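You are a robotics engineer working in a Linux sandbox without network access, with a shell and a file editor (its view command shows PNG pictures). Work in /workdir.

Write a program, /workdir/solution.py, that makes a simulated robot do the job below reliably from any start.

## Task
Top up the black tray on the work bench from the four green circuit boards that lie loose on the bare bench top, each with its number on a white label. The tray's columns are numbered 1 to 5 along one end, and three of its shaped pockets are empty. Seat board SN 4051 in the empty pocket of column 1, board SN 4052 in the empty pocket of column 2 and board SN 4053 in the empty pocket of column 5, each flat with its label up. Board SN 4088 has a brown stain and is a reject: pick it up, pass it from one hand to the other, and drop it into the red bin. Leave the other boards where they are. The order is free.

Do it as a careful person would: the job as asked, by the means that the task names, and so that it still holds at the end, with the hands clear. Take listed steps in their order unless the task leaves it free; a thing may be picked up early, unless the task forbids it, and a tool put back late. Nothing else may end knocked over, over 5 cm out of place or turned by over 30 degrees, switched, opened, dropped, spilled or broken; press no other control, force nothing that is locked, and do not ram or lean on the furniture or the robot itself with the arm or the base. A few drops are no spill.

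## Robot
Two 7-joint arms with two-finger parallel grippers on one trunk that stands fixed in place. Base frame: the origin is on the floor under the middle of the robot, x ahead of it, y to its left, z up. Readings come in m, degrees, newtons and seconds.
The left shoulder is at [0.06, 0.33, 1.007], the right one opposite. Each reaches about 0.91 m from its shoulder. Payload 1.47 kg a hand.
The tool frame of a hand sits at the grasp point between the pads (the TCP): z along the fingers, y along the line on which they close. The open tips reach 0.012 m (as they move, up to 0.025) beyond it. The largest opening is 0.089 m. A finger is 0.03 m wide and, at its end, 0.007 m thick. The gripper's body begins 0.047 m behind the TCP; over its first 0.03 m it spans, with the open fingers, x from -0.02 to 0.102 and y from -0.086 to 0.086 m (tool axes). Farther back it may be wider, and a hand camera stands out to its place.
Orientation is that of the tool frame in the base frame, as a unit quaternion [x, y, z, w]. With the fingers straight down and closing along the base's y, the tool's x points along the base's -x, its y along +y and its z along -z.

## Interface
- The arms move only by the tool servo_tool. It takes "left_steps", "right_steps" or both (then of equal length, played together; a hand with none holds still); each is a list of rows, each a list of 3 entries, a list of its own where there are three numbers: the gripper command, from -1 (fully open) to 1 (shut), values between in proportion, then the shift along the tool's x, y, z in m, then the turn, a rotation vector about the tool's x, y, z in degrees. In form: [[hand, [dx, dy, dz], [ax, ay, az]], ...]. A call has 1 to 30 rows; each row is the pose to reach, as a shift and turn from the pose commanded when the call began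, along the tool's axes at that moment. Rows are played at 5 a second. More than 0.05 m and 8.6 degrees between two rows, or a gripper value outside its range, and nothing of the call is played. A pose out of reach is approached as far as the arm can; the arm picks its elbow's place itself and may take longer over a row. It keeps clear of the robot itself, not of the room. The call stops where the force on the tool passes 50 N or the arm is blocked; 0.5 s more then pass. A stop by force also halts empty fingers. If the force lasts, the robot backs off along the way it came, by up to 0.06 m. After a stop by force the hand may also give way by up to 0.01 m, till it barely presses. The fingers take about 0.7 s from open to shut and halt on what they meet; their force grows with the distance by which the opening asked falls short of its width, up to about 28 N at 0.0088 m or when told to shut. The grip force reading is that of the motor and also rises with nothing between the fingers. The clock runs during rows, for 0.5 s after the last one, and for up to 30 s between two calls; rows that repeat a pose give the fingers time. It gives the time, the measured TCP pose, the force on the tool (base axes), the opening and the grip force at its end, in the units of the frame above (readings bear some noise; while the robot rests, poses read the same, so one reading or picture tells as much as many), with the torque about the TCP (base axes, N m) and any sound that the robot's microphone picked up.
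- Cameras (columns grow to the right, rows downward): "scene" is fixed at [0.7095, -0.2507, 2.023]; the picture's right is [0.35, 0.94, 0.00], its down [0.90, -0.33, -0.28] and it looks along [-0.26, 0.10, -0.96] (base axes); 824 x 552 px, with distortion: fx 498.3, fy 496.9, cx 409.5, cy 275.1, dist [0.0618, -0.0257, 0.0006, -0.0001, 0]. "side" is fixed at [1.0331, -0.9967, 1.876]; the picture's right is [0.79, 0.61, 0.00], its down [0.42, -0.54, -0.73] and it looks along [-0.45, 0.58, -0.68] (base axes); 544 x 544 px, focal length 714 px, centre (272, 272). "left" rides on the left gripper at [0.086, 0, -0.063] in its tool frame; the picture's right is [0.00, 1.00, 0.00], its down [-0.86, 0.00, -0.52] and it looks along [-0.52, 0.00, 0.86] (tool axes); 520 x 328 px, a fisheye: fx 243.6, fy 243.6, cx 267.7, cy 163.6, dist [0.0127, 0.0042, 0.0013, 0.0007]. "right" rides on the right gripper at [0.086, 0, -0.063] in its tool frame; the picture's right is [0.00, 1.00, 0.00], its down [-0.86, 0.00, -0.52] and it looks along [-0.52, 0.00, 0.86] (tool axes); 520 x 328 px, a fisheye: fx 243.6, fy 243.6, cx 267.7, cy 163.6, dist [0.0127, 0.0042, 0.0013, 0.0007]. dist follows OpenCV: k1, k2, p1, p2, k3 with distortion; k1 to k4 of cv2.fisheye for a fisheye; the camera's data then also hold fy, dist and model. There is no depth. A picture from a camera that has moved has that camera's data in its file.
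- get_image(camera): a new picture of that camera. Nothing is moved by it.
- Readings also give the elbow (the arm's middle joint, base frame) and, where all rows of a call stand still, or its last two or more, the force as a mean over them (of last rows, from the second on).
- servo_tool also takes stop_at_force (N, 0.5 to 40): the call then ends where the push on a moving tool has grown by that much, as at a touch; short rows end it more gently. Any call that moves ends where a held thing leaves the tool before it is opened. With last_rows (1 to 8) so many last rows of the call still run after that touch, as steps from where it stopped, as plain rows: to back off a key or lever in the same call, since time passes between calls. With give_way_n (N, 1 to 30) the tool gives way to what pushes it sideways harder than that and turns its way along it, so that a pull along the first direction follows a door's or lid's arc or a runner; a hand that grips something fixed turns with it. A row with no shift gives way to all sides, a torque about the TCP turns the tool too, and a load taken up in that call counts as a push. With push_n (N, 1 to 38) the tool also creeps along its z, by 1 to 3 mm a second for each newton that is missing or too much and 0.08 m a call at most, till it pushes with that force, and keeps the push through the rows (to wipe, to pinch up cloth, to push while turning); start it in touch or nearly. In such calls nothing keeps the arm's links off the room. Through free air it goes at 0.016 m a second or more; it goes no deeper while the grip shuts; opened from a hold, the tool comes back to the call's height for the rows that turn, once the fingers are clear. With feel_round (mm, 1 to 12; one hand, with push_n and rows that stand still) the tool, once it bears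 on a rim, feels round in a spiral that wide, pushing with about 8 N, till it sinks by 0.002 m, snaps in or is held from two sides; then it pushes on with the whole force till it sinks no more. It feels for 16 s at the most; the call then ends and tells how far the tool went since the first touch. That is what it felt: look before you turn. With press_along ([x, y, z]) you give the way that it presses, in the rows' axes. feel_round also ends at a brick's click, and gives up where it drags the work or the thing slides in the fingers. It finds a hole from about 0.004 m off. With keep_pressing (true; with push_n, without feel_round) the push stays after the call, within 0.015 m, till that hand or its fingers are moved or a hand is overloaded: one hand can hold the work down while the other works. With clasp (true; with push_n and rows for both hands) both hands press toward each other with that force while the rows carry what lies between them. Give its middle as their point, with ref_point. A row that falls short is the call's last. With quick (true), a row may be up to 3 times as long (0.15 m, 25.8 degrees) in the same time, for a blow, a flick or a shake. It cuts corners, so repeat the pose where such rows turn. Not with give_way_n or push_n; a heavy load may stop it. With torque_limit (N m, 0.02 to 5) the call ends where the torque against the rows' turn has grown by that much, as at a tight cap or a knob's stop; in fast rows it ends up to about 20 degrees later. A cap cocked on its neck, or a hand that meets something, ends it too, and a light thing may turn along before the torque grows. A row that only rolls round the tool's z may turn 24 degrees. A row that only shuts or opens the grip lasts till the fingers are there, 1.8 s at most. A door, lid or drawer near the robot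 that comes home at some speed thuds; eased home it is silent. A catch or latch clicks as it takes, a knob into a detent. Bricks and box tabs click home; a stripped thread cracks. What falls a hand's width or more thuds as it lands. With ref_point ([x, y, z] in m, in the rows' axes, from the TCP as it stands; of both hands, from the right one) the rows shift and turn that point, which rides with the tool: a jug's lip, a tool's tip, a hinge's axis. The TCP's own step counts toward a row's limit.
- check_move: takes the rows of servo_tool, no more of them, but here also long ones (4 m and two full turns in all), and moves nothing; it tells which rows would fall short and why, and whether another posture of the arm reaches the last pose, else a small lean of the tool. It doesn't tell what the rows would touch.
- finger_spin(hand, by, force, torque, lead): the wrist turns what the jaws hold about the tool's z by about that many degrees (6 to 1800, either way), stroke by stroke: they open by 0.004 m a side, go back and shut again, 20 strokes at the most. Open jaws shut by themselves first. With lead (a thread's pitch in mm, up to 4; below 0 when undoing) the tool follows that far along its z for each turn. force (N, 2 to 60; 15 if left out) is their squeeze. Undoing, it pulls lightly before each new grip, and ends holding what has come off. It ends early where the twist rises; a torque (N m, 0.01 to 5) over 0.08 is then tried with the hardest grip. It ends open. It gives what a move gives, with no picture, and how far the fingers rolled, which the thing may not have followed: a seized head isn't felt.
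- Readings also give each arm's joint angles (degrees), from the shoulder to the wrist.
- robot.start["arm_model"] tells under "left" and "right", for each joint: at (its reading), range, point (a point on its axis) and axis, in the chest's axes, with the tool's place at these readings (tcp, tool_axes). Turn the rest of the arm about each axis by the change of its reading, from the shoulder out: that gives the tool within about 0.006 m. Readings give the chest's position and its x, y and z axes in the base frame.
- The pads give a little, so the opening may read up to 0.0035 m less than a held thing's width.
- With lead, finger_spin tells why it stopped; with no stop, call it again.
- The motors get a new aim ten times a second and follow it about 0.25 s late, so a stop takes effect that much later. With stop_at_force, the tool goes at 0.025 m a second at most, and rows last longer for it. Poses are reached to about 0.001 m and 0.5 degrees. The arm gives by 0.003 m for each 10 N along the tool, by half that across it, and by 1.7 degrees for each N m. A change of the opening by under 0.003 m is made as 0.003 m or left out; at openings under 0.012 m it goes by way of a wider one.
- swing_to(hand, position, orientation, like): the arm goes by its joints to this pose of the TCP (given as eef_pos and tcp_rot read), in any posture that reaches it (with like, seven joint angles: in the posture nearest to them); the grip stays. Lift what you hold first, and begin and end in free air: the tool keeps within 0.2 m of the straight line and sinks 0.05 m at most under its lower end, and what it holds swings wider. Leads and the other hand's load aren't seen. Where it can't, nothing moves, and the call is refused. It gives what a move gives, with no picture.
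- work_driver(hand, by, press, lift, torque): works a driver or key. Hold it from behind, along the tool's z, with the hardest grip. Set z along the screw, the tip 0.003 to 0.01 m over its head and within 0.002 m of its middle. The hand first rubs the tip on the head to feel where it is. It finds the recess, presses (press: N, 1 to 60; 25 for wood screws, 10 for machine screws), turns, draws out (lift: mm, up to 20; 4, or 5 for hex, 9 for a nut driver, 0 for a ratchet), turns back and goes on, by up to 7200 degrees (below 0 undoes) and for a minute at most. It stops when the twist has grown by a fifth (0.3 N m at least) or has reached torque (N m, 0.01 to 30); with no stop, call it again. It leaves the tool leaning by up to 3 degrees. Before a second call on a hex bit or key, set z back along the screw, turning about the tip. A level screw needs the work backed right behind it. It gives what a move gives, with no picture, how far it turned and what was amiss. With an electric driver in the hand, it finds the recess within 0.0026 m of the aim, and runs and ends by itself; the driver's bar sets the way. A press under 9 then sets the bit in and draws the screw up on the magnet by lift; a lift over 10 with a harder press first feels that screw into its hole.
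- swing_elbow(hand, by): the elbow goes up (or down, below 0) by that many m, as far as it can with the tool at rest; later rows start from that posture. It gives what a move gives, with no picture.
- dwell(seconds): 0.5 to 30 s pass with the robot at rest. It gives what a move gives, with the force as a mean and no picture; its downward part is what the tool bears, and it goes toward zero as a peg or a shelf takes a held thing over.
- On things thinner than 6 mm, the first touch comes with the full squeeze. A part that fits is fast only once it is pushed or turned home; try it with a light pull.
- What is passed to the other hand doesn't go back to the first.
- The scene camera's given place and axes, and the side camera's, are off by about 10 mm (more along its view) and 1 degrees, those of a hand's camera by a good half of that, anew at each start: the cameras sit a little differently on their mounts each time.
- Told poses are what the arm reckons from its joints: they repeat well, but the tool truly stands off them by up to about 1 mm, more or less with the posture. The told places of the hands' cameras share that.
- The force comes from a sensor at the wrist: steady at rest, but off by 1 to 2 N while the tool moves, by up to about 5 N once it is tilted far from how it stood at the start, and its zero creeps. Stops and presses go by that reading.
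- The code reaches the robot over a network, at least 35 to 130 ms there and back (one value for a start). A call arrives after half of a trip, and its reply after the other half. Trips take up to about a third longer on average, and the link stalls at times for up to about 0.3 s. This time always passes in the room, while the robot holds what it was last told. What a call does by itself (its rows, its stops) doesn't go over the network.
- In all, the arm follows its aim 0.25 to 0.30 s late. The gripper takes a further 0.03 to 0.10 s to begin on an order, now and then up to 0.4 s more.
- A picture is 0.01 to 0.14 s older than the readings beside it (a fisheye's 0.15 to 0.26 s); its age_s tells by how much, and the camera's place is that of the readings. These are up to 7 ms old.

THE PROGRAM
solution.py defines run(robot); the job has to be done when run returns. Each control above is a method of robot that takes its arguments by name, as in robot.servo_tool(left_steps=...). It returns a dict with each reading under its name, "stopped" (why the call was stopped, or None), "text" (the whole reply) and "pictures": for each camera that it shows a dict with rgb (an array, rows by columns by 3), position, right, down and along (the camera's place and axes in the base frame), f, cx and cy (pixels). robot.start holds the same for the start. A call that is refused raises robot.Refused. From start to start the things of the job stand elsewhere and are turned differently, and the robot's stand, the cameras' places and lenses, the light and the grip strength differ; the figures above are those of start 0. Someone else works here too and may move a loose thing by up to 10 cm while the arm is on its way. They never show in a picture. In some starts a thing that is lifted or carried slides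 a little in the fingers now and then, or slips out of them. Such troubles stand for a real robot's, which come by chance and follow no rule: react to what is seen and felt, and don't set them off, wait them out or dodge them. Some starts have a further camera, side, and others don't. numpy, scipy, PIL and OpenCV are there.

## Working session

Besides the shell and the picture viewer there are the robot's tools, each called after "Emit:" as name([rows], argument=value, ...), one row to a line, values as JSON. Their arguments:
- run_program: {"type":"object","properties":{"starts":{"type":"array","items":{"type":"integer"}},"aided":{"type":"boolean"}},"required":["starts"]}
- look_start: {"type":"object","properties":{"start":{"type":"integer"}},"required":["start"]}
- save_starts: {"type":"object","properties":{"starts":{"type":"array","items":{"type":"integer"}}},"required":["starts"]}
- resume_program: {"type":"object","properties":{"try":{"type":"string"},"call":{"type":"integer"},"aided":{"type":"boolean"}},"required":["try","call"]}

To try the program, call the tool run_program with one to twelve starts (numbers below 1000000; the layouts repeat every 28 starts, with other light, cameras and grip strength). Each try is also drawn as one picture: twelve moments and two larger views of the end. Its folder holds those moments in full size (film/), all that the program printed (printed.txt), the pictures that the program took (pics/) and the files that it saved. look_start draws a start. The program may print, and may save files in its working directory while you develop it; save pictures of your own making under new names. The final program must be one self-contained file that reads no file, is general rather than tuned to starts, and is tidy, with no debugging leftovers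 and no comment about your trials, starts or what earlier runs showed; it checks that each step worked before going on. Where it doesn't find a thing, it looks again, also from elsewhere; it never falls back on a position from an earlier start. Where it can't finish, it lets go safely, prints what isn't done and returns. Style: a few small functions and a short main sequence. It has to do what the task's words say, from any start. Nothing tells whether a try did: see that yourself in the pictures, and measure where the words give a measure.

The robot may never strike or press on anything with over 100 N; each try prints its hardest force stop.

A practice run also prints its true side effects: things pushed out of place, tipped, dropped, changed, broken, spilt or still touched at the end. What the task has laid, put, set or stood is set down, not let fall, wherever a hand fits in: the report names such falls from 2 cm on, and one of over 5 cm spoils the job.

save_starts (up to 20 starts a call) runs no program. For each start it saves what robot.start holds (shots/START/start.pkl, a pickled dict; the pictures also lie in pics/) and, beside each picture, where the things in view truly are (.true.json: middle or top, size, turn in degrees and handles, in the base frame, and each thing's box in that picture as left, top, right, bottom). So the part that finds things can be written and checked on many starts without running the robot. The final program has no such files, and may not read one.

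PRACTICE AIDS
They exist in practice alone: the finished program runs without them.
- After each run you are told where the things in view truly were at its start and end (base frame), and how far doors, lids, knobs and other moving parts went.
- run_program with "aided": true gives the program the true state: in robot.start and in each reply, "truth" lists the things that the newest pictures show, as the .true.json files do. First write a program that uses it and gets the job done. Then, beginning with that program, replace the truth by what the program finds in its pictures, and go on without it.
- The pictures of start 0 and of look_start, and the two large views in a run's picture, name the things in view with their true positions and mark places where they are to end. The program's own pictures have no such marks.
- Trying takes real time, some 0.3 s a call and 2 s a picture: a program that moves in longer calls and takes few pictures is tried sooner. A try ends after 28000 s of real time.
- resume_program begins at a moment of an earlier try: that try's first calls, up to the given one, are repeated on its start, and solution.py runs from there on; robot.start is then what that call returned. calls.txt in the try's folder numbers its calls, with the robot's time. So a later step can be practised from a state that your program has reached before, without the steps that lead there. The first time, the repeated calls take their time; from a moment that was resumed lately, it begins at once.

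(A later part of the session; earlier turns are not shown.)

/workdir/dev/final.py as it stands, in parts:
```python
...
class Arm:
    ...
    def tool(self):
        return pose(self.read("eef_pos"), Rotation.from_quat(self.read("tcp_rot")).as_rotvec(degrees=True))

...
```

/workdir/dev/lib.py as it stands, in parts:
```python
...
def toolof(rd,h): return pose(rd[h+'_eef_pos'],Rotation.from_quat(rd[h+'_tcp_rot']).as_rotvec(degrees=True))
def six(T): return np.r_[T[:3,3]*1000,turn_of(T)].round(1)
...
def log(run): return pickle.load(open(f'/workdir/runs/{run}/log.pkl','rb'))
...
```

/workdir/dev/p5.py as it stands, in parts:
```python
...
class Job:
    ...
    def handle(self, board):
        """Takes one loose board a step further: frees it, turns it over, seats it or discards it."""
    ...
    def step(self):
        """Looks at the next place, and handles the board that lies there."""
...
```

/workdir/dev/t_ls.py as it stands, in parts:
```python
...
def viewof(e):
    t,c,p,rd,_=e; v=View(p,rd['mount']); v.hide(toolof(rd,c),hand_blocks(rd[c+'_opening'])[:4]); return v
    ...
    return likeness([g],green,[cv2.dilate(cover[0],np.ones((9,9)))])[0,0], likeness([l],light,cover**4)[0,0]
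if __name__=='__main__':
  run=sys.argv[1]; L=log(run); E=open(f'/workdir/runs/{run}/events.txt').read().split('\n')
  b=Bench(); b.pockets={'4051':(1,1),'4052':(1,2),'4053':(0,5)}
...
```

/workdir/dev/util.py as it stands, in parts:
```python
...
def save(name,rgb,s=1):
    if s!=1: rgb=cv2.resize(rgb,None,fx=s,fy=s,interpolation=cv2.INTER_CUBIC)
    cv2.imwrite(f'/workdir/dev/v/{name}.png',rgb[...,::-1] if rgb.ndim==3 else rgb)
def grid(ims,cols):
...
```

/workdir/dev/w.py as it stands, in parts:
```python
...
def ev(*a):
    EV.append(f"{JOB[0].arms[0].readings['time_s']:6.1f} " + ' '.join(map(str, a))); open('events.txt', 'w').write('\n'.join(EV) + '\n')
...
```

Emit:
run_program(starts=[0,9,16,20,3,5])

```text
start 0: the program ran to its end; ended at 533 s after 310 calls; force stops 0; side effects: none; picture: runs/014_start0/film.png
truly, at the start (base frame, m): circuit board middle [0.469, 0.354, 0.887], turned 158.0 degrees; rework bin middle [0.46, -0.452, 0.91], turned 180.0 degrees; circuit board middle [0.533, 0.225, 0.887], turned -175.0 degrees; station tray pocket B1 top [0.61, -0.005, 0.911], turned -90.0 degrees; circuit board middle [0.43, 0.122, 0.887], turned 83.0 degrees; station tray pocket B2 top [0.61, -0.079, 0.911], turned -90.0 degrees; circuit board middle [0.742, -0.493, 0.887], turned -159.0 degrees; station tray pocket A5 top [0.498, -0.299, 0.911], turned -90.0 degrees; circuit board middle [0.498, -0.152, 0.918], turned -91.0 degrees; circuit board middle [0.498, -0.225, 0.918], turned -90.0 degrees; circuit board middle [0.498, -0.078, 0.918], turned -91.0 degrees; circuit board middle [0.498, -0.005, 0.918], turned -90.0 degrees; circuit board middle [0.61, -0.153, 0.918], turned -90.0 degrees; circuit board middle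 [0.61, -0.225, 0.918], turned -90.0 degrees; circuit board middle [0.61, -0.299, 0.918], turned -89.0 degrees; station tray middle [0.66, -0.152, 0.917], turned -90.0 degrees
truly, at the end (base frame, m): circuit board middle [0.437, -0.45, 0.891], turned -95.0 degrees; rework bin middle [0.46, -0.452, 0.91], turned 180.0 degrees; circuit board middle [0.61, -0.005, 0.918], turned -90.0 degrees; station tray pocket B1 top [0.61, -0.005, 0.911], turned -90.0 degrees; circuit board middle [0.61, -0.079, 0.918], turned -90.0 degrees; station tray pocket B2 top [0.61, -0.079, 0.911], turned -90.0 degrees; circuit board middle [0.497, -0.299, 0.918], turned -90.0 degrees; station tray pocket A5 top [0.498, -0.299, 0.911], turned -90.0 degrees
truly, parts that move: green start button slides from 0 (shut) to 4 (open) mm: -0 at the start, -0 to -0 on the way, -0 at the end; white near button slides from 0 (shut) to 4 (open) mm: -0 at the start, -0 to -0 on the way, -0 at the end; black far button slides from 0 (shut) to 4 (open) mm: -0 at the start, -0 to -0 on the way, -0 at the end; red stop button slides from 0 (shut) to 7 (open) mm: 0 at the start, 0 to 0 on the way, 0 at the end; drive switch turns from 0 (shut) to 90 (open) degrees: 0 at the start, 0 to 0 on the way, 0 at the end; clamp switch turns from 0 (shut) to 90 (open) degrees: 0 at the start, 0 to 0 on the way, 0 at the end; tester power switch turns from 0 (shut) to 90 (open) degrees: 0 at the start, 0 to 0 on the way, 0 at the end; red air valve turns from 0 (shut) to 90 (open) degrees: 0 at the start, 0 to 0 on the way, 0 at the end
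Setback: the board slipped out of the right hand
done 4052 178
Setback: the board slipped out of the right hand
Setback: board SN 4053 does not go into its pocket
done 4053 372
done 4051 432
done 4088 528

start 9: the program ran to its end; ended at 323 s after 191 calls; force stops 0; side effects: none; picture: runs/014_start9/film.png
truly, at the start (base frame, m): circuit board middle [0.449, 0.451, 0.887], turned -103.0 degrees; rework bin middle [0.46, -0.454, 0.91], turned 180.0 degrees; circuit board middle [0.525, 0.303, 0.887], turned 65.0 degrees; station tray pocket B1 top [0.61, -0.007, 0.911], turned -90.0 degrees; circuit board middle [0.484, 0.138, 0.887], turned 42.0 degrees; station tray pocket B2 top [0.61, -0.081, 0.911], turned -90.0 degrees; circuit board middle [0.816, -0.48, 0.887], turned 123.0 degrees; station tray pocket A5 top [0.498, -0.301, 0.911], turned -90.0 degrees; circuit board middle [0.498, -0.007, 0.918], turned -90.0 degrees; circuit board middle [0.498, -0.08, 0.918], turned -91.0 degrees; circuit board middle [0.498, -0.227, 0.918], turned -90.0 degrees; circuit board middle [0.498, -0.154, 0.918], turned -91.0 degrees; tester power switch middle [0.697, 0.21, 0.966], turned to 0.0 degrees (shut 0.0, open 90.0); circuit board middle [0.61, -0.227, 0.918], turned -90.0 degrees; circuit board middle [0.61, -0.155, 0.918], turned -90.0 degrees; circuit board middle [0.61, -0.301, 0.918], turned -89.0 degrees
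truly, at the end (base frame, m): circuit board middle [0.433, -0.456, 0.891], turned -99.0 degrees; rework bin middle [0.459, -0.454, 0.91], turned -180.0 degrees; circuit board middle [0.611, -0.008, 0.918], turned -90.0 degrees; station tray pocket B1 top [0.61, -0.007, 0.911], turned -90.0 degrees; circuit board middle [0.611, -0.081, 0.918], turned -90.0 degrees; station tray pocket B2 top [0.61, -0.081, 0.911], turned -90.0 degrees; circuit board middle [0.496, -0.301, 0.918], turned -90.0 degrees; station tray pocket A5 top [0.498, -0.301, 0.911], turned -90.0 degrees
truly, parts that move: tester power switch turns from 0 (shut) to 90 (open) degrees: 0 at the start, 0 to 0 on the way, 0 at the end; green start button slides from 0 (shut) to 4 (open) mm: -0 at the start, -0 to -0 on the way, -0 at the end; white near button slides from 0 (shut) to 4 (open) mm: -0 at the start, -0 to -0 on the way, -0 at the end; black far button slides from 0 (shut) to 4 (open) mm: -0 at the start, -0 to -0 on the way, -0 at the end; red stop button slides from 0 (shut) to 7 (open) mm: 0 at the start, 0 to 0 on the way, 0 at the end; drive switch turns from 0 (shut) to 90 (open) degrees: 0 at the start, 0 to 0 on the way, 0 at the end; clamp switch turns from 0 (shut) to 90 (open) degrees: 0 at the start, 0 to 0 on the way, 0 at the end; red air valve turns from 0 (shut) to 90 (open) degrees: 0 at the start, 0 to 0 on the way, 0 at the end
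done 4052 111
SWING
done 4053 164
done 4051 218
done 4088 318

start 16: the program ran to its end; ended at 879 s after 480 calls; force stops 0; side effects: none; picture: runs/014_start16/film.png
truly, at the start (base frame, m): circuit board middle [0.527, 0.404, 0.887], turned 94.0 degrees; rework bin middle [0.534, -0.449, 0.91], turned 166.0 degrees; circuit board middle [0.533, 0.244, 0.887], turned 36.0 degrees; station tray pocket B1 top [0.61, 0.009, 0.911], turned -90.0 degrees; circuit board middle [0.471, 0.132, 0.887], turned 94.0 degrees; station tray pocket B2 top [0.61, -0.065, 0.911], turned -90.0 degrees; circuit board middle [0.661, -0.668, 0.887], turned -57.0 degrees; station tray pocket A5 top [0.498, -0.285, 0.911], turned -90.0 degrees; circuit board middle [0.498, -0.211, 0.918], turned -90.0 degrees; circuit board middle [0.498, -0.138, 0.918], turned -91.0 degrees; circuit board middle [0.498, -0.064, 0.918], turned -91.0 degrees; circuit board middle [0.498, 0.009, 0.918], turned -90.0 degrees; circuit board middle [0.61, -0.211, 0.918], turned -90.0 degrees; circuit board middle [0.61, -0.139, 0.918], turned -90.0 degrees; circuit board middle [0.61, -0.285, 0.918], turned -89.0 degrees; tester power switch middle [0.697, 0.21, 0.966], turned to 0.0 degrees (shut 0.0, open 90.0)
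truly, at the end (base frame, m): circuit board middle [0.51, -0.446, 0.891], turned -111.0 degrees; rework bin middle [0.533, -0.449, 0.91], turned 166.0 degrees; circuit board middle [0.611, 0.008, 0.918], turned -90.0 degrees; station tray pocket B1 top [0.61, 0.009, 0.911], turned -90.0 degrees; circuit board middle [0.61, -0.067, 0.918], turned -91.0 degrees; station tray pocket B2 top [0.61, -0.065, 0.911], turned -90.0 degrees; circuit board middle [0.497, -0.285, 0.918], turned -91.0 degrees; station tray pocket A5 top [0.498, -0.285, 0.911], turned -90.0 degrees
truly, parts that move: tester power switch turns from 0 (shut) to 90 (open) degrees: 0 at the start, 0 to 0 on the way, 0 at the end; green start button slides from 0 (shut) to 4 (open) mm: -0 at the start, -0 to -0 on the way, -0 at the end; white near button slides from 0 (shut) to 4 (open) mm: -0 at the start, -0 to -0 on the way, -0 at the end; black far button slides from 0 (shut) to 4 (open) mm: -0 at the start, -0 to -0 on the way, -0 at the end; red stop button slides from 0 (shut) to 7 (open) mm: 0 at the start, 0 to 0 on the way, 0 at the end; drive switch turns from 0 (shut) to 90 (open) degrees: 0 at the start, 0 to 0 on the way, 0 at the end; clamp switch turns from 0 (shut) to 90 (open) degrees: 0 at the start, 0 to 0 on the way, 0 at the end; red air valve turns from 0 (shut) to 90 (open) degrees: 0 at the start, 0 to 0 on the way, 0 at the end
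Setback: the board slipped out of the right hand
Setback: board SN 4052 does not go into its pocket
Setback: the board slipped out of the right hand
Setback: the board slipped out of the right hand
done 4052 458
done 4051 512
Setback: board SN 4053 does not go into its pocket
Setback: the board slipped out of the right hand
done 4053 706
Setback: the board slipped out of the left hand
done 4088 874

start 20: the program ran to its end; ended at 453 s after 259 calls; force stops 0; side effects: none; picture: runs/014_start20/film.png
truly, at the start (base frame, m): circuit board middle [0.147, 0.544, 0.887], turned -47.0 degrees; rework bin middle [0.607, 0.044, 0.91], turned -135.0 degrees; circuit board middle [0.23, 0.644, 0.887], turned 26.0 degrees; station tray pocket B1 top [0.396, 0.465, 0.911], turned -45.0 degrees; circuit board middle [0.165, 0.421, 0.887], turned -24.0 degrees; station tray pocket B2 top [0.448, 0.413, 0.911], turned -45.0 degrees; circuit board middle [0.899, 0.279, 0.887], turned 25.0 degrees; station tray pocket A5 top [0.525, 0.178, 0.911], turned -45.0 degrees; circuit board middle [0.317, 0.386, 0.918], turned -45.0 degrees; circuit board middle [0.369, 0.334, 0.918], turned -46.0 degrees; circuit board middle [0.421, 0.282, 0.918], turned -46.0 degrees; circuit board middle [0.501, 0.361, 0.918], turned -45.0 degrees; tester power switch middle [0.309, 0.677, 0.966], turned to 0.0 degrees (shut 0.0, open 90.0); circuit board middle [0.473, 0.231, 0.918], turned -45.0 degrees; circuit board middle [0.475, 0.545, 0.918], turned -45.0 degrees; station tray middle [0.536, 0.397, 0.917], turned -45.0 degrees
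truly, at the end (base frame, m): circuit board middle [0.59, 0.032, 0.891], turned -52.0 degrees; rework bin middle [0.607, 0.044, 0.91], turned -135.0 degrees; circuit board middle [0.398, 0.466, 0.918], turned -45.0 degrees; station tray pocket B1 top [0.396, 0.465, 0.911], turned -45.0 degrees; circuit board middle [0.449, 0.413, 0.918], turned -45.0 degrees; station tray pocket B2 top [0.448, 0.413, 0.911], turned -45.0 degrees; circuit board middle [0.525, 0.177, 0.918], turned -45.0 degrees; station tray pocket A5 top [0.525, 0.178, 0.911], turned -45.0 degrees
truly, parts that move: tester power switch turns from 0 (shut) to 90 (open) degrees: 0 at the start, 0 to 0 on the way, 0 at the end; green start button slides from 0 (shut) to 4 (open) mm: -0 at the start, -0 to -0 on the way, -0 at the end; test probes slides from 0 (shut) to 3 (open) mm: -0 at the start, -0 to -0 on the way, -0 at the end; tester lid turns from 0 (shut) to 100 (open) degrees: 100 at the start, 100 to 100 on the way, 100 at the end; drive switch turns from 0 (shut) to 90 (open) degrees: 0 at the start, 0 to 0 on the way, 0 at the end; clamp switch turns from 0 (shut) to 90 (open) degrees: 0 at the start, 0 to 0 on the way, 0 at the end; white near button slides from 0 (shut) to 4 (open) mm: -0 at the start, -0 to -0 on the way, -0 at the end; black far button slides from 0 (shut) to 4 (open) mm: -0 at the start, -0 to -0 on the way, -0 at the end
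done 4052 92
done 4053 147
done 4088 258
Setback: the board is not where it was expected
Setback: the board is not where it was expected
Setback: the board slipped out of the left hand
done 4051 445

start 3: the program ran to its end; ended at 431 s after 240 calls; force stops 0; side effects: none; picture: runs/014_start3/film.png
truly, at the start (base frame, m): circuit board middle [0.486, 0.56, 0.887], turned 73.0 degrees; rework bin middle [0.46, -0.402, 0.91], turned -122.0 degrees; circuit board middle [0.577, 0.366, 0.887], turned 98.0 degrees; station tray pocket B1 top [0.61, 0.082, 0.911], turned -90.0 degrees; circuit board middle [0.586, 0.23, 0.887], turned -129.0 degrees; station tray pocket B2 top [0.61, 0.009, 0.911], turned -90.0 degrees; circuit board middle [0.669, -0.43, 0.887], turned 5.0 degrees; station tray pocket A5 top [0.498, -0.212, 0.911], turned -90.0 degrees; circuit board middle [0.498, -0.138, 0.918], turned -90.0 degrees; circuit board middle [0.498, -0.065, 0.918], turned -91.0 degrees; circuit board middle [0.498, 0.009, 0.918], turned -91.0 degrees; circuit board middle [0.498, 0.083, 0.918], turned -90.0 degrees; circuit board middle [0.61, -0.138, 0.918], turned -90.0 degrees; circuit board middle [0.61, -0.066, 0.918], turned -90.0 degrees; circuit board middle [0.611, -0.211, 0.918], turned -89.0 degrees; station tray middle [0.66, -0.065, 0.917], turned -90.0 degrees
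truly, at the end (base frame, m): circuit board middle [0.445, -0.424, 0.891], turned -29.0 degrees; rework bin middle [0.46, -0.402, 0.91], turned -122.0 degrees; circuit board middle [0.61, 0.082, 0.918], turned -90.0 degrees; station tray pocket B1 top [0.61, 0.082, 0.911], turned -90.0 degrees; circuit board middle [0.61, 0.008, 0.918], turned -90.0 degrees; station tray pocket B2 top [0.61, 0.008, 0.911], turned -90.0 degrees; circuit board middle [0.497, -0.212, 0.918], turned -91.0 degrees; station tray pocket A5 top [0.498, -0.212, 0.911], turned -90.0 degrees
truly, parts that move: white near button slides from 0 (shut) to 4 (open) mm: -0 at the start, -0 to -0 on the way, -0 at the end; drive switch turns from 0 (shut) to 90 (open) degrees: 0 at the start, 0 to 0 on the way, 0 at the end; black far button slides from 0 (shut) to 4 (open) mm: -0 at the start, -0 to -0 on the way, -0 at the end; clamp switch turns from 0 (shut) to 90 (open) degrees: 0 at the start, 0 to 0 on the way, 0 at the end; red stop button slides from 0 (shut) to 7 (open) mm: 0 at the start, 0 to 0 on the way, 0 at the end; green start button slides from 0 (shut) to 4 (open) mm: -0 at the start, -0 to -0 on the way, -0 at the end; tester power switch turns from 0 (shut) to 90 (open) degrees: 0 at the start, 0 to 0 on the way, 0 at the end; test probes slides from 0 (shut) to 3 (open) mm: -0 at the start, -0 to -0 on the way, -0 at the end
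done 4052 143
done 4053 205
Setback: board SN 4051 does not lie flat in its pocket
done 4051 330
done 4088 426

start 5: the program ran to its end; ended at 391 s after 217 calls; force stops 0; side effects: none; picture: runs/014_start5/film.png
truly, at the start (base frame, m): circuit board middle [0.44, 0.235, 0.887], turned -170.0 degrees; rework bin middle [0.39, -0.448, 0.91], turned 14.0 degrees; circuit board middle [0.47, 0.356, 0.887], turned 84.0 degrees; station tray pocket B1 top [0.564, -0.002, 0.911], turned -89.0 degrees; circuit board middle [0.548, 0.167, 0.887], turned -49.0 degrees; station tray pocket B2 top [0.565, -0.075, 0.911], turned -89.0 degrees; circuit board middle [0.708, -0.459, 0.887], turned 35.0 degrees; station tray pocket A5 top [0.456, -0.297, 0.911], turned -89.0 degrees; circuit board middle [0.452, -0.002, 0.918], turned -89.0 degrees; circuit board middle [0.454, -0.223, 0.918], turned -89.0 degrees; circuit board middle [0.453, -0.149, 0.918], turned -90.0 degrees; circuit board middle [0.452, -0.076, 0.918], turned -90.0 degrees; tester power switch middle [0.647, 0.21, 0.966], turned to 0.0 degrees (shut 0.0, open 90.0); circuit board middle [0.567, -0.222, 0.918], turned -90.0 degrees; circuit board middle [0.565, -0.149, 0.918], turned -89.0 degrees; circuit board middle [0.567, -0.295, 0.918], turned -89.0 degrees
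truly, at the end (base frame, m): circuit board middle [0.37, -0.442, 0.891], turned -73.0 degrees; rework bin middle [0.388, -0.449, 0.91], turned 14.0 degrees; circuit board middle [0.565, -0.002, 0.918], turned -89.0 degrees; station tray pocket B1 top [0.564, -0.002, 0.911], turned -89.0 degrees; circuit board middle [0.566, -0.075, 0.918], turned -89.0 degrees; station tray pocket B2 top [0.565, -0.075, 0.911], turned -89.0 degrees; circuit board middle [0.457, -0.299, 0.918], turned -90.0 degrees; station tray pocket A5 top [0.456, -0.297, 0.911], turned -89.0 degrees; black far button middle [0.394, -0.63, 0.904], slid to -0.0 (shut 0.0, open 0.004); white near button middle [0.394, -0.58, 0.904], slid to -0.0 (shut 0.0, open 0.004); red stop button middle [0.405, -0.745, 0.918], slid to 0.0 (shut 0.0, open 0.007)
truly, parts that move: tester power switch turns from 0 (shut) to 90 (open) degrees: 0 at the start, 0 to 0 on the way, 0 at the end; green start button slides from 0 (shut) to 4 (open) mm: -0 at the start, -0 to -0 on the way, -0 at the end; white near button slides from 0 (shut) to 4 (open) mm: -0 at the start, -0 to -0 on the way, -0 at the end; black far button slides from 0 (shut) to 4 (open) mm: -0 at the start, -0 to -0 on the way, -0 at the end; red stop button slides from 0 (shut) to 7 (open) mm: 0 at the start, 0 to 0 on the way, 0 at the end; drive switch turns from 0 (shut) to 90 (open) degrees: 0 at the start, 0 to 0 on the way, 0 at the end; clamp switch turns from 0 (shut) to 90 (open) degrees: 0 at the start, 0 to 0 on the way, 0 at the end; test probes slides from 0 (shut) to 3 (open) mm: -0 at the start, -0 to -0 on the way, -0 at the end
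done 4053 97
done 4052 221
done 4088 319
done 4051 379
```

```bash
cd /workdir/runs; cat > ../dev/ev.sh <<'E'
# ev.sh run [from to]: condensed events
grep -v ' look ' /workdir/runs/$1/events.txt | awk -v a=${2:-0} -v b=${3:-99999} '$1>=a && $1<=b' | sed 's/  */ /g; s/stopped in row \([0-9]*\) ([a-z]* hand): the force on the tool changed by as much/touch\1/; s/, .handle.\(, .step.\)*//' | cut -c1-170
E
sh ../dev/ev.sh 014_start0 40 372; echo; sh ../dev/ev.sh 014_start3 205 330
```

```text
 52.1 loose [426. 123. 911.] [428.9 123.8 880.2 1. -1.5 -7.1]
 61.7 read [1.32 0. 1.04 2.63]
 61.7 IDENT 4052 [428.4 123.6 880.5 1. -0. -7.1]
 61.7 PICK right [428.4 123.6 880.5 1. -0. -7.1] 90/0 1.0 goal [ 56. -73.5 8. 0. -0. 0. ]
 88.1 opening right 0.0173 [0.2 0. 0.3]
 89.3 hold change [-1. 0.1 0.2 -0.1 -0.4 -0.1] share 0.63
 98.0 TROUBLE the board slipped out of the right hand ['travel', 'convey', 'seat']
 98.0 STOP right ['travel', 'convey', 'seat'] stopped in row 14 (right hand): the held thing left the tool; the comm [-0.2 -0.3 0.1] [ 0.6429 -0.0671 0.9874] []
 123.7 survey tray [ 666.3 -153.3 911.4 -0.1 -0.4 179.9] bin [ 462.3 -450.3 880.4 0. 0. 0. ] boards [[740, -492, 113], [531, 224, 95], [466, 357, 71]]
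 130.8 loose [609. -78. 910.] [ 588.7 -77.1 927. -2.4 1.6 -170.1]
 141.6 read [0.67 0. 0.55 1.95]
 141.6 IDENT 4052 [ 588.5 -77.8 926.3 -0.6 0.2 -170.6]
 141.6 PICK left [ 588.5 -77.8 926.3 -0.6 0.2 -170.6] 0/-20 1.0 goal [ 56. -73.5 8. -0. 0. 0. ]
 168.6 opening left 0.0352 [0.4 0.1 0.2]
 169.8 hold change [ 1.3 -0.8 -0.4 -0.7 -0.4 1.6] share 0.55
 171.5 hold change [-0.1 0.2 0.5 -0.3 0.3 -0.3] share 0.61
 171.5 align [-0.8 2.1 42.4 -0.3 0.4 -0.4]
 173.5 hold change [-0.2 -0.2 -0.3 -0.1 -0. 0.1] share 0.62
 173.5 align [ 0. -0.5 24.7 0.1 0.1 0.2]
 175.4 hold change [ 0.7 -0.2 0.2 0.6 0.1 0.2] share 0.6
 178.1 DONE 4052
 197.3 loose [ 741. -492. 910.] [ 742.2 -493.9 882. 2.3 0.9 111.4]
 209.0 read [0.89 0.82 0. 2.39]
 209.0 IDENT 4053 [ 741.5 -495. 880.3 0.7 -0.8 110.9]
 209.0 PICK right [ 741.5 -495. 880.3 0.7 -0.8 110.9] -90/20 2.3 goal [168. 147. 8. -0. 0. -0.]
 222.4 opening right 0.0173 [ 0.3 -0.2 -0.2]
 223.6 hold change [-2.1 -0. -2.2 1. -0.1 -1. ] share 0.8
 227.6 TROUBLE the board slipped out of the right hand ['travel', 'convey', 'seat']
 227.6 STOP right ['travel', 'convey', 'seat'] stopped in row 15 (right hand): the held thing left the tool; the comm [ 0.2 -0.6 -0.4] [ 0.5504 -0.2876 0.9876] []
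 252.8 survey tray [ 665.9 -153.1 911.2 -0.1 -0.3 179.9] bin [ 461.9 -450.1 880.2 0. 0. 0. ] boards [[531, 228, 95], [468, 360, 71]]
 259.1 loose [ 517. -296. 910.] [ 561.5 -290.3 926.6 1.9 1.3 166.8]
 269.1 read [1.08 0.94 0. 2.35]
 269.1 IDENT 4053 [ 560.9 -290. 926.2 0.8 0.5 166.7]
 269.1 PICK right [ 560.9 -290. 926.2 0.8 0.5 166.7] -90/0 1.0 goal [168. 147. 8. -0. -0. -0.]
 282.9 opening right 0.0173 [ 0.3 -0.2 0.2]
 284.1 hold change [-2.9 -2.9 2.8 -0.6 0.1 -0.3] share 0.73
 286.0 hold change [ 0.1 0.5 -0.6 0.5 -0.4 -0.4] share 0.72
 286.0 align [ 0.2 0.1 39.8 -0. -0.3 0. ]
 287.9 hold change [ 0.2 -0. -0.3 -0.6 0.2 0.1] share 0.72
 287.9 align [ 1.3 -0.7 24.6 0.4 0.4 0.1]
 291.1 hold change [0.2 0.2 0.3 0.1 0. 0.2] share 0.71
 291.1 align [-1.7 0.6 25.7 -0.6 0. 0.2]
 292.6 hold change [-0.1 0.1 -0.4 0.2 0.1 0.1] share 0.75
 292.6 align [ 0.7 -0.2 25.5 0.2 -0.2 0.4]
 296.1 STOP right ['seat'] stopped in row 5 (right hand): the force on the tool changed by as muc [ 0.2 -0.1 -0.2] [ 0.5302 -0.2928 0.9557] []
 296.1 hold change [ 1.2 0.5 1.6 0.6 -3. -0.1] share 0.75
 297.7 hold change [-0.5 0.7 -0.1 0.2 -0.1 0.1] share 0.76
 297.7 align [ 7.2 0. 24.3 -0. 0. -0.2]
 300.9 hold change [-0.4 -0.9 0.3 -0.1 0.3 -0. ] share 0.76
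 300.9 align [-8. 0. 26. -0.4 0.3 0.3]
 300.9 TROUBLE board SN 4053 does not go into its pocket ['seat', 'attempt']
 307.9 STOP right ['let_go', 'attempt', '<module>'] stopped in row 8 (right hand): the force on the tool changed by as muc [ 0.1 -0.5 0.7] [ 0.5985 -0.2881 0.9572] []
 332.0 survey tray [ 665.3 -153.3 911.4 -0.5 -0.1 179.8] bin [ 461.3 -450.3 880.4 0. 0. 0. ] boards [[531, 228, 95], [468, 357, 71]]
 338.1 loose [ 565. -289. 910.] [ 562.1 -290.1 926.9 1.4 1.6 166.7]
 348.3 read [1.3 1.14 0. 2.66]
 348.3 IDENT 4053 [ 561.9 -290.7 925.9 1.3 0.2 166.5]
 348.3 PICK right [ 561.9 -290.7 925.9 1.3 0.2 166.5] 90/0 1.1 goal [168. 147. 8. -0. 0. 0.]
 362.0 opening right 0.0168 [ 0.1 -0.6 0.5]
 363.2 hold change [-1.6 0.6 -0.4 -0.9 0.3 0.2] share 0.57
 365.0 hold change [ 0.2 -0. -0. 0.2 -0.3 0.1] share 0.65
 365.0 align [ 0.6 -0.7 38.3 -0.9 -0.2 0.1]
 366.9 hold change [-0. -0.2 -0.2 0.1 -0.2 0.1] share 0.63
 366.9 align [ 0.5 0.4 25.7 0.6 -0.2 0. ]
 368.9 hold change [ 0.9 -0.9 -1. -0.1 -0.6 0.5] share 0.64
 371.5 DONE 4053

 220.7 loose [580. 371. 910.] [577.8 366.1 880.3 1.5 -2.2 7.9]
 229.8 read [0. 0.93 0.92 2.4 ]
 229.8 IDENT 4051 [576.9 365.9 880. 0.5 -1.4 7.8]
 229.8 PICK left [576.9 365.9 880. 0.5 -1.4 7.8] -90/0 1.0 goal [ 56. -147. 8. 0. -0. -0.]
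 244.8 opening left 0.0167 [-0.7 0.1 0.3]
 246.0 hold change [-2.4 -0.4 0.1 -0.3 -0.1 -0.3] share 0.78
 254.0 hold change [-0.4 -1.9 -1.2 -2.2 0.5 0. ] share 0.76
 254.0 align [-1. -0.5 38.5 -1. 0.8 -0.1]
 255.8 hold change [ 0.1 -0.3 0.6 -0.9 -0.2 -0.3] share 0.78
 255.8 align [ 1. 0.9 24.4 -0.8 0.3 -0.4]
 257.8 hold change [ 1.6 7.1 -3.5 -4.3 -2.9 -2.6] share 0.54
 260.5 TROUBLE board SN 4051 does not lie flat in its pocket ['seat', 'attempt']
 283.1 survey tray [ 666.6 -64.2 912.1 0.8 0.5 -179.9] bin [ 459.6 -397.2 881.1 0. 0. 56. ] boards [[485, 568, -17]]
 304.7 loose [611. 85. 911.] [ 610.5 81.8 913.5 1.4 -0.8 -179.8]
 329.9 read [0. 0.93 0.84 2.58]
 329.9 IDENT 4051 [ 611. 81.3 912.2 -0.1 0. -179.9]
 329.9 DONE 4051
```

```bash
cd /workdir/runs; sh ../dev/ev.sh 014_start16 40 880; echo; sh ../dev/ev.sh 014_start20 258 450; grep SWING 014_start9/events.txt
```

```text
 54.8 loose [473. 134. 913.] [473.3 132.8 880.1 1.5 -1.3 3.7]
 64.4 read [1.32 0. 1.07 2.65]
 64.4 IDENT 4052 [472.2 131.2 879.8 1.1 -0.8 3.4]
 64.4 PICK right [472.2 131.2 879.8 1.1 -0.8 3.4] 90/0 1.0 goal [ 56. -73.5 8. 0. -0. 0. ]
 90.3 opening right 0.0173 [-0.2 0.3 0.2]
 91.5 hold change [-2.3 0. -0.5 -0.2 0. -0.1] share 0.7
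 94.5 TROUBLE the board slipped out of the right hand ['travel', 'convey', 'seat']
 94.5 STOP right ['travel', 'convey', 'seat'] stopped in row 5 (right hand): the held thing left the tool; the comma [ 0.2 -0.1 0.4] [0.4406 0.102 1.0153] []
 117.6 survey tray [ 667.6 -136.7 913.2 1.3 0.7 -179.9] bin [ 538.6 -445.7 882.2 0. 0. 164. ] boards [[532, 247, -53], [662, -664, -149], [529, 406, 6], [499, 121, -5]]
 134.7 loose [475. 101. 912.] [501. 116.7 880.7 1.4 -0.9 -6.8]
 145.9 read [0.95 0. 0.69 2.17]
 145.9 IDENT 4052 [497.1 116.2 879.7 -0.2 -1.8 -7.5]
 145.9 PICK right [497.1 116.2 879.7 -0.2 -1.8 -7.5] 90/0 1.1 goal [ 56. -73.5 8. 0. 0. -0. ]
 173.3 opening right 0.0173 [-0.1 0.2 0.5]
 174.5 hold change [-2.7 -0. 0.7 -0.3 -0.4 -0. ] share 0.68
 184.1 hold change [ 0.3 -0.4 0.4 0.2 0.8 0.1] share 0.65
 184.1 align [-1.6 -0.7 45.5 -0.4 1.4 0.2]
 186.3 hold change [-0.5 0.8 1.1 0. 0.6 -0.3] share 0.66
 186.3 align [-0.4 -0.3 25.9 -0.3 0.7 -0.4]
 188.1 STOP right ['seat'] stopped in row 4 (right hand): the force on the tool changed by as muc [-0.5 -0.3 0.3] [ 0.6425 -0.0537 0.9579] []
 188.1 hold change [ 0.2 -0.4 -0.3 0.4 -0.5 0.4] share 0.67
 189.6 hold change [ 0.5 -0.5 -1.8 -0.1 -1.4 0.3] share 0.64
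 189.6 align [ 2.1 -0.1 22.7 -0.1 -1.7 0.3]
 191.0 hold change [-0.5 0.5 1.2 -0.4 1.3 -0.5] share 0.66
 191.0 align [ 0.3 0.4 25.9 -0.5 1.7 -0.9]
 194.1 hold change [-0.4 -0. 0.6 0.2 0.1 0.3] share 0.65
 194.1 align [-1.2 0.3 26.9 0.6 -0.1 0.6]
 195.5 hold change [-0.1 0.2 0.2 0.2 0.2 -0.3] share 0.6
 195.5 align [ 0.6 -0. 24.7 0. 0.5 -0.4]
 197.3 STOP right ['seat'] stopped in row 4 (right hand): the force on the tool changed by as muc [0.1 0. 0.2] [ 0.6423 -0.0547 0.9578] []
 197.3 hold change [ 1. -0.4 -1.1 0.3 -0.5 0.3] share 0.61
 197.3 TROUBLE board SN 4052 does not go into its pocket ['seat', 'attempt']
 212.1 STOP right ['let_go', 'attempt', '<module>'] stopped in row 5 (right hand): the force on the tool changed by as muc [-0.1 0.2 0.6] [0.4606 0.1123 0.9132] []
 237.3 survey tray [ 668.4 -137.5 912.9 -1.4 -0.3 179.9] bin [ 536.4 -446.5 881.9 0. 0. 164. ] boards [[537, 246, -54], [658, -665, -144], [531, 405, 5], [497, 120, -6]]
 254.5 loose [495. 119. 912.] [496.5 117.6 881.3 -0.8 -0.4 -6.8]
 264.2 read [1.41 0. 1.08 2.67]
 264.2 IDENT 4052 [494.8 115.6 879.7 1.3 -0.2 -6.6]
 264.2 PICK right [494.8 115.6 879.7 1.3 -0.2 -6.6] 90/0 1.2 goal [ 56. -73.5 8. 0. 0. 0. ]
 289.8 opening right 0.0167 [-0.3 0. 0.3]
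 291.0 hold change [-3.4 -0.5 -0.1 -0.4 -0. 0.1] share 0.69
 292.6 TROUBLE the board slipped out of the right hand ['travel', 'convey', 'seat']
 292.6 STOP right ['travel', 'convey', 'seat'] stopped in row 4 (right hand): the held thing left the tool; the comma [-0.3 0.3 -0.1] [0.4578 0.1128 1.0145] []
 319.6 survey tray [ 664.5 -136.2 911.3 -0.2 0.9 -180. ] bin [ 535.5 -445.2 880.3 0. 0. 164. ] boards [[529, 250, -54], [655, -661, -144], [526, 409, 6], [484, 127, -12]]
 340.8 loose [491. 119. 910.] [488.1 121.3 880.3 -0.7 -0. -15.6]
 350.6 read [1.38 0. 1.04 2.68]
 350.6 IDENT 4052 [486.7 121.2 879.7 0.9 -0.3 -15.6]
 350.6 PICK right [486.7 121.2 879.7 0.9 -0.3 -15.6] 90/-10 1.4 goal [ 56. -73.5 8. 0. -0. -0. ]
 377.1 opening right 0.0173 [-0.3 0.1 0.2]
 378.3 hold change [-2.6 0.7 0.4 -0.2 -0.2 0.6] share 0.65
 387.5 hold change [ 0. 0.4 -0.7 2. 1.6 -0.5] share 0.59
 387.5 align [ 1.4 -0.5 43.1 0.8 1.4 -0.7]
 389.5 hold change [ 0.4 -0.4 -0.8 -0.5 -0.1 -0. ] share 0.63
 389.5 align [-0.3 -0.4 23.5 -0.6 -0.1 -0.2]
 390.9 hold change [-0.4 0.5 0.6 0.2 0.3 -0. ] share 0.62
 390.9 align [ 0.4 -0.6 26. 0.1 0. 0.4]
 392.8 TROUBLE the board slipped out of the right hand ['seat', 'attempt']
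 392.8 STOP right ['seat'] stopped in row 5 (right hand): the force on the tool changed by as muc [0. 0.8 0.2] [ 0.643 -0.0538 0.961 ] []
 416.8 survey tray [ 668. -138. 912.2 -1.5 0.3 180. ] bin [ 536. -447. 881.2 0. 0. 164. ] boards [[536, 243, -54], [658, -666, -144], [530, 399, 6]]
 423.7 loose [610. -66. 911.] [610.2 -56.9 922.9 -2.5 -23. 178.3]
 432.9 read [0.68 0. 0.44 1.89]
 432.9 IDENT 4052 [608.9 -58.4 919.9 -0.9 -22.3 178.2]
 432.9 PICK right [608.9 -58.4 919.9 -0.9 -22.3 178.2] -90/0 1.2 goal [ 56. -73.5 8. 0. 0. 0. ]
 445.9 opening right 0.0173 [0.1 0.4 0.9]
 447.1 hold change [-0.5 -1.5 1.6 -0.2 0.5 1.3] share 0.78
 449.9 hold change [ 0. 0.4 0.3 -0.2 -0.3 0. ] share 0.79
 449.9 align [-3.2 0.7 42.8 0.8 0.5 -0.2]
 451.9 hold change [-0.2 0.3 -0.5 -0.3 -0.6 -0.4] share 0.72
 451.9 align [ 0.8 0.7 24.3 -0.3 -0.6 -0.1]
 455.5 hold change [ 0.6 1.2 -1.4 -0.1 0. -0.4] share 0.83
 458.1 DONE 4052
 473.4 loose [536. 243. 910.] [533.1 244.2 882.1 2. 0.6 -54.6]
 483.7 read [0. 1.73 1.76 3.26]
 483.7 IDENT 4051 [532.7 242.7 880.5 2.2 -0.4 -54.5]
 483.7 PICK left [532.7 242.7 880.5 2.2 -0.4 -54.5] 0/0 1.1 goal [ 56. -147. 8. -0. 0. -0.]
 497.4 opening left 0.0351 [-0.1 0.5 0.4]
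 498.5 hold change [ 0.3 -1.6 -0.7 0.7 -0.2 -0. ] share 0.67
 504.4 hold change [-2. 0.3 -0.5 -0.9 2.8 -0.2] share 0.64
 504.4 align [ 0.1 -1.6 47.2 -2.5 2.5 0.4]
 507.9 hold change [ 0.2 0.1 0.7 1.2 0.1 -0.3] share 0.66
 507.9 align [-0.6 0.3 25.4 1.4 0. -0.2]
 509.9 hold change [ 0. -0.4 -0.2 0.2 0.1 0. ] share 0.68
 512.5 DONE 4051
 532.7 loose [ 659. -666. 912.] [ 662.5 -669.1 880.9 0.1 -2.6 -146.6]
 544.6 read [0.34 0.29 0. 1.81]
 544.6 IDENT 4053 [ 659.9 -668.8 880.3 -1.4 0.5 -146.9]
 544.6 SLIDE [ 659.9 -668.8 880.3 -1.4 0.5 -146.9] [ 691.7 -637. 882.3 -0. -0. -146.9]
 544.6 slid False
 544.6 PICK right [ 659.9 -668.8 880.3 -1.4 0.5 -146.9] 90/10 18.3 goal [168. 147. 8. -0. -0. -0.]
 565.2 opening right 0.0167 [ 0.1 -0.2 0.3]
 566.4 hold change [-2. -0.4 -0.9 -0.4 -0.1 0.2] share 0.68
 573.4 hold change [-0.2 0.8 0.9 0.3 -0.6 0.1] share 0.69
 573.4 align [11.5 -0.6 44.7 0.1 0.3 -0.6]
 575.6 hold change [-0.5 -0. 0.6 0.5 0.2 0.2] share 0.73
 575.6 align [-10. 0.4 24.2 -0.4 -0.2 0.6]
 578.6 hold change [ 0.4 0. -0.4 -0.4 0.3 0.1] share 0.7
 578.6 align [ 7.7 -0.7 26.3 0.1 0.7 -0.4]
 580.2 hold change [-0.2 -0.4 -0.2 0.2 -0.9 0.1] share 0.71
 580.2 align [-7.4 0.2 22.5 -0.3 -1.4 0.8]
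 583.4 hold change [-0. 0.2 0.6 -0.1 1.1 -0.2] share 0.73
 583.4 align [ 6.3 0.3 26.7 0.5 1.4 -0.5]
 586.4 hold change [ 0.1 0.2 0.3 -0.1 -0. -0.1] share 0.69
 586.4 align [-6.7 -1.1 23.6 -1.2 -0.2 -0. ]
 586.4 TROUBLE board SN 4053 does not go into its pocket ['seat', 'attempt']
 599.9 STOP right ['let_go', 'attempt', '<module>'] stopped in row 8 (right hand): the force on the tool changed by as muc [ 0. -0.5 0.2] [ 0.6876 -0.6402 0.915 ] []
 622.6 survey tray [ 667.3 -137.5 912.9 -1.5 -0.3 179.8] bin [ 535.3 -446.5 881.9 0. 0. 164. ] boards [[659, -662, -144], [530, 405, 5]]
 631.2 loose [ 665. -667. 912.] [ 664.9 -666.3 880.9 0.2 -0.9 -146.7]
 644.4 read [0.26 0.21 0. 1.64]
 644.4 IDENT 4053 [ 662.6 -666.8 880.3 -0.7 0.1 -146.8]
 644.4 PICK right [ 662.6 -666.8 880.3 -0.7 0.1 -146.8] 90/10 5.5 goal [168. 147. 8. -0. 0. 0.]
 659.7 opening right 0.0167 [-0.1 -0.4 0.5]
 660.9 hold change [-1. -0.9 -1.9 -0.6 -1.2 0.3] share 0.69
 667.9 TROUBLE the board slipped out of the right hand ['travel', 'convey', 'seat']
 667.9 STOP right ['travel', 'convey', 'seat'] stopped in row 21 (right hand): the held thing left the tool; the comm [ 0.1 -0.5 -0.2] [ 0.5303 -0.2775 0.9896] []
 689.6 survey tray [ 666.9 -137.4 912.3 -1.5 -0.2 179.8] bin [ 534.9 -446.4 881.3 0. 0. 164. ] boards [[530, 406, 5]]
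 696.0 loose [ 498. -285. 911.] [ 499.7 -285. 913.7 -0.7 0.2 179.5]
 706.0 read [1.23 0.93 0. 2.32]
 706.0 IDENT 4053 [ 497.6 -284.4 912.2 -0.2 1.1 179.4]
 706.0 DONE 4053
 719.6 loose [530. 406. 911.] [527.5 403.8 884.1 5.9 0. 3.5]
 731.1 read [1.9 1.7 1.56 0. ]
 731.1 IDENT 4088 [526.2 404. 880.5 0. -0.5 3.5]
 731.1 PICK left [526.2 404. 880.5 0. -0.5 3.5] 0/-10 1.1 goal [149.5 -0.1 76.5 49.7 -24.1 122.5]
 747.1 opening left 0.0351 [0.2 0.5 0.8]
 748.3 hold change [ 0.4 -2.4 -0.3 0.8 -0.1 -0. ] share 0.63
 750.3 TROUBLE the board slipped out of the left hand ['travel', 'convey', 'hand_over']
 750.3 STOP left ['travel', 'convey', 'hand_over'] stopped in row 6 (left hand): the held thing left the tool; the comman [-0.1 1.1 0.5] [0.4821 0.2179 0.946 ] []
 770.8 survey tray [ 666.9 -137.2 913.7 -1. 0.1 179.9] bin [ 534.9 -446.2 882.7 0. 0. 164. ] boards [[523, 295, -12]]
 792.0 loose [527. 214. 913.] [521.5 292.7 882.5 0.7 -0.4 -12.2]
 804.2 read [2.53 2.27 1.92 0. ]
 804.2 IDENT 4088 [522. 292.1 879.9 0.3 -0.3 -12.5]
 804.2 PICK left [522. 292.1 879.9 0.3 -0.3 -12.5] 0/0 1.5 goal [149.6 -79.9 76.5 19.3 -42.6 47.6]
 819.6 opening left 0.0351 [0. 0.5 0.7]
 820.8 hold change [ 0.1 -1.5 -0. 1.1 0.2 0.4] share 0.63
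 835.4 hold change [-0.5 1.3 0.4 0.3 0.5 0. ] share 0.69
 841.7 opening right 0.0581 [1.3 0.3 1.7]
 853.4 hold change [ 0.3 -1. 0.7 0.3 1.5 1.2] share 0.58
 853.4 PASSED
 873.8 DONE 4088

 263.8 loose [227. 644. 913.] [229.1 646.1 880.8 0.6 -1.1 -64. ]
 275.5 read [0. 1.28 1.36 2.85]
 275.5 IDENT 4051 [230.2 646. 881.4 1.6 -1.8 -64.2]
 275.5 PICK left [230.2 646. 881.4 1.6 -1.8 -64.2] 90/10 5.1 goal [ 56. -147. 8. 0. 0. 0.]
 285.4 TROUBLE the board is not where it was expected ['fit_board', 'hover', 'pick']
 307.1 survey tray [ 541.4 401.1 913.1 0.7 0.1 -135.2] bin [607.4 44.1 882.1 0. 0. 44. ] boards [[230, 646, -69], [571, 17, 38]]
 315.8 loose [572. 17. 912.] [ 591.2 31.4 887.2 0.1 -4.7 -142. ]
 326.4 loose [231. 646. 912.] [229. 645.9 880.2 0.8 -1.5 -63.9]
 338.1 read [0. 1.35 1.4 2.87]
 338.1 IDENT 4051 [230.2 645.7 881.3 1.7 -1.6 -64.3]
 338.1 PICK left [230.2 645.7 881.3 1.7 -1.6 -64.3] -90/-10 4.4 goal [ 56. -147. 8. 0. -0. -0.]
 358.4 opening left 0.0168 [0. 0. 0.2]
 359.7 hold change [-0.9 -1. -1.2 -2.2 1.8 0.8] share 0.71
 365.8 hold change [ 0.8 -0.7 0.4 0.4 0.7 0.7] share 0.63
 365.8 align [-1.6 -0.8 43.6 1.2 1.2 0.9]
 367.9 hold change [-0.3 1.5 -1.5 -1.1 -1.7 -1.6] share 0.66
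 367.9 align [-0.3 1.6 23.4 -1.5 -1.7 -1.9]
 370.9 hold change [0.5 0.3 0.3 0.3 0.5 0.6] share 0.68
 370.9 align [ 0.7 0.5 25.1 0.4 0.5 0.7]
 374.2 TROUBLE the board is not where it was expected ['fit_board', 'check_hold', 'seat']
 377.4 TROUBLE the board slipped out of the left hand ['travel', 'let_go', 'attempt', '<module>']
 377.4 STOP left ['travel', 'let_go', 'attempt'] stopped in row 4 (left hand): the held thing left the tool; the comman [ 0.1 0.1 -0.2] [0.3761 0.5317 1.0413] []
 399.8 survey tray [ 541.2 401. 912.8 0.8 -0. -135.3] bin [607.2 44. 881.8 0. 0. 44. ] boards [[573, 19, 38]]
 409.4 loose [365. 497. 912.] [ 393.9 472.9 922. -6.6 18.1 -134.6]
 419.4 read [0. 0.35 0.44 1.97]
 419.4 IDENT 4051 [ 394.5 471.2 918.9 -7.4 16.7 -135. ]
 419.4 PICK left [ 394.5 471.2 918.9 -7.4 16.7 -135. ] -90/0 1.2 goal [ 56. -147. 8. -0. 0. 0.]
 431.8 opening left 0.0168 [0.4 0.3 1.2]
 433.1 hold change [-0.4 -1.1 0.8 -0.4 -0.3 0.1] share 0.77
 436.6 hold change [-0.5 -0.7 0.6 -0. -0.1 -0.2] share 0.72
 436.6 align [-1.8 1.8 42.1 0.9 0.9 -0.1]
 438.6 hold change [ 1.5 2.8 -2.1 0.5 -0.3 0.2] share 0.77
 438.6 align [ 1.2 1.1 23.7 0.5 -0.5 -0. ]
 440.1 hold change [-0.9 -0.9 0.9 -0.6 -0.3 -0.3] share 0.71
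 440.1 align [-0.3 -0.5 25.4 -0.6 -0.5 -0.2]
 442.2 hold change [ 2.9 8.1 -5.5 -3.9 -3.6 -2.4] share 0.56
 445.1 DONE 4051
 113.9 SWING right ['travel', 'reach', 'look_at', 'step'] [ 23.56   0.64   0.98   5.88   9.46 156.44] [-12.64   0.69   1.02   6.57 -29.27  12.64] [  14.    59.9   32.7   24.9  -21.4  107.6 -151.2]
```

```bash
cd /workdir/dev; cat > t_s2.py <<'E'
from t_ls import *
def looks(run,a,b): return [int(l.split()[2]) for l in open(f'/workdir/runs/{run}/events.txt') if ' look ' in l and a<=float(l.split()[0])<=b]
if __name__=='__main__':
  ims=[]
  for run,ts in (('014_start16',(186.3,188.1,573.4,575.6)),('014_start3',(255.8,257.8,260.5)),('014_start20',(285.4,374.2))):
    L=log(run)
    for t in ts:
        i=looks(run,t-.01,t+.01)[0]; v=viewof(L[i]); rd=L[i][3]; tool=toolof(rd,L[i][1])
        if rd['held'] is not None: print(run,i,t,'board',six(tool@rd['held']),'tray',six(rd['tray']),'mount',six(rd['mount']))
        im=L[i][2]['rgb'].copy(); cv2.putText(im,f'{run[4:]} {i}',(5,20),0,.6,(255,255,0),2); ims.append(im)
  save('g',grid(ims,3))
E
python t_s2.py
```

```text
014_start16 15 186.3 board [608.7 -63.8 935.1  -0.3   0.6 179.8] tray [ 664.7 -137.8  910.6    0.1   -1.  -179.9] mount [-4.7  2.9 -5.7 -0.  -0.  -0.1]
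014_start16 16 188.1 board [ 609.7  -64.8  928.4    0.5   -0.6 -179.9] tray [ 664.8 -138.8  911.2   -0.2    1.   180. ] mount [-4.7  2.9 -5.7 -0.  -0.  -0.1]
014_start16 59 573.4 board [ 494.6 -284.2  954.1   -1.     0.6  179.5] tray [ 665.6 -139.   913.3   -1.1    0.5  179.4] mount [-4.9  3.4 -4.9 -0.  -0.  -0. ]
014_start16 60 575.6 board [ 506.5 -286.1  935.5    0.    -1.1 -179.9] tray [ 673.4 -138.4  908.1   -0.5   -0.8 -179.8] mount [-4.9  3.4 -4.9 -0.  -0.  -0. ]
014_start3 30 255.8 board [610.1  82.5 935.2  -0.6  -0.5 179.7] tray [665.6 -64.  910.1  -0.1  -0.5 179.8] mount [ 7.8  3.4  4.6 -0.   0.   0.1]
014_start3 31 257.8 board [611.2  84.7 919.6   0.4  -0.4 179.9] tray [666.5 -63.2 910.1   0.1  -0.8 179.8] mount [ 7.8  3.4  4.6 -0.   0.   0.1]
014_start20 45 374.2 board [ 394.9  464.8  918.1    0.2    0.6 -135.2] tray [ 538.2  399.6  910.5    0.     0.4 -135.3] mount [-0.4 -2.2 -0.2 -0.   0.2 -0.5]
```

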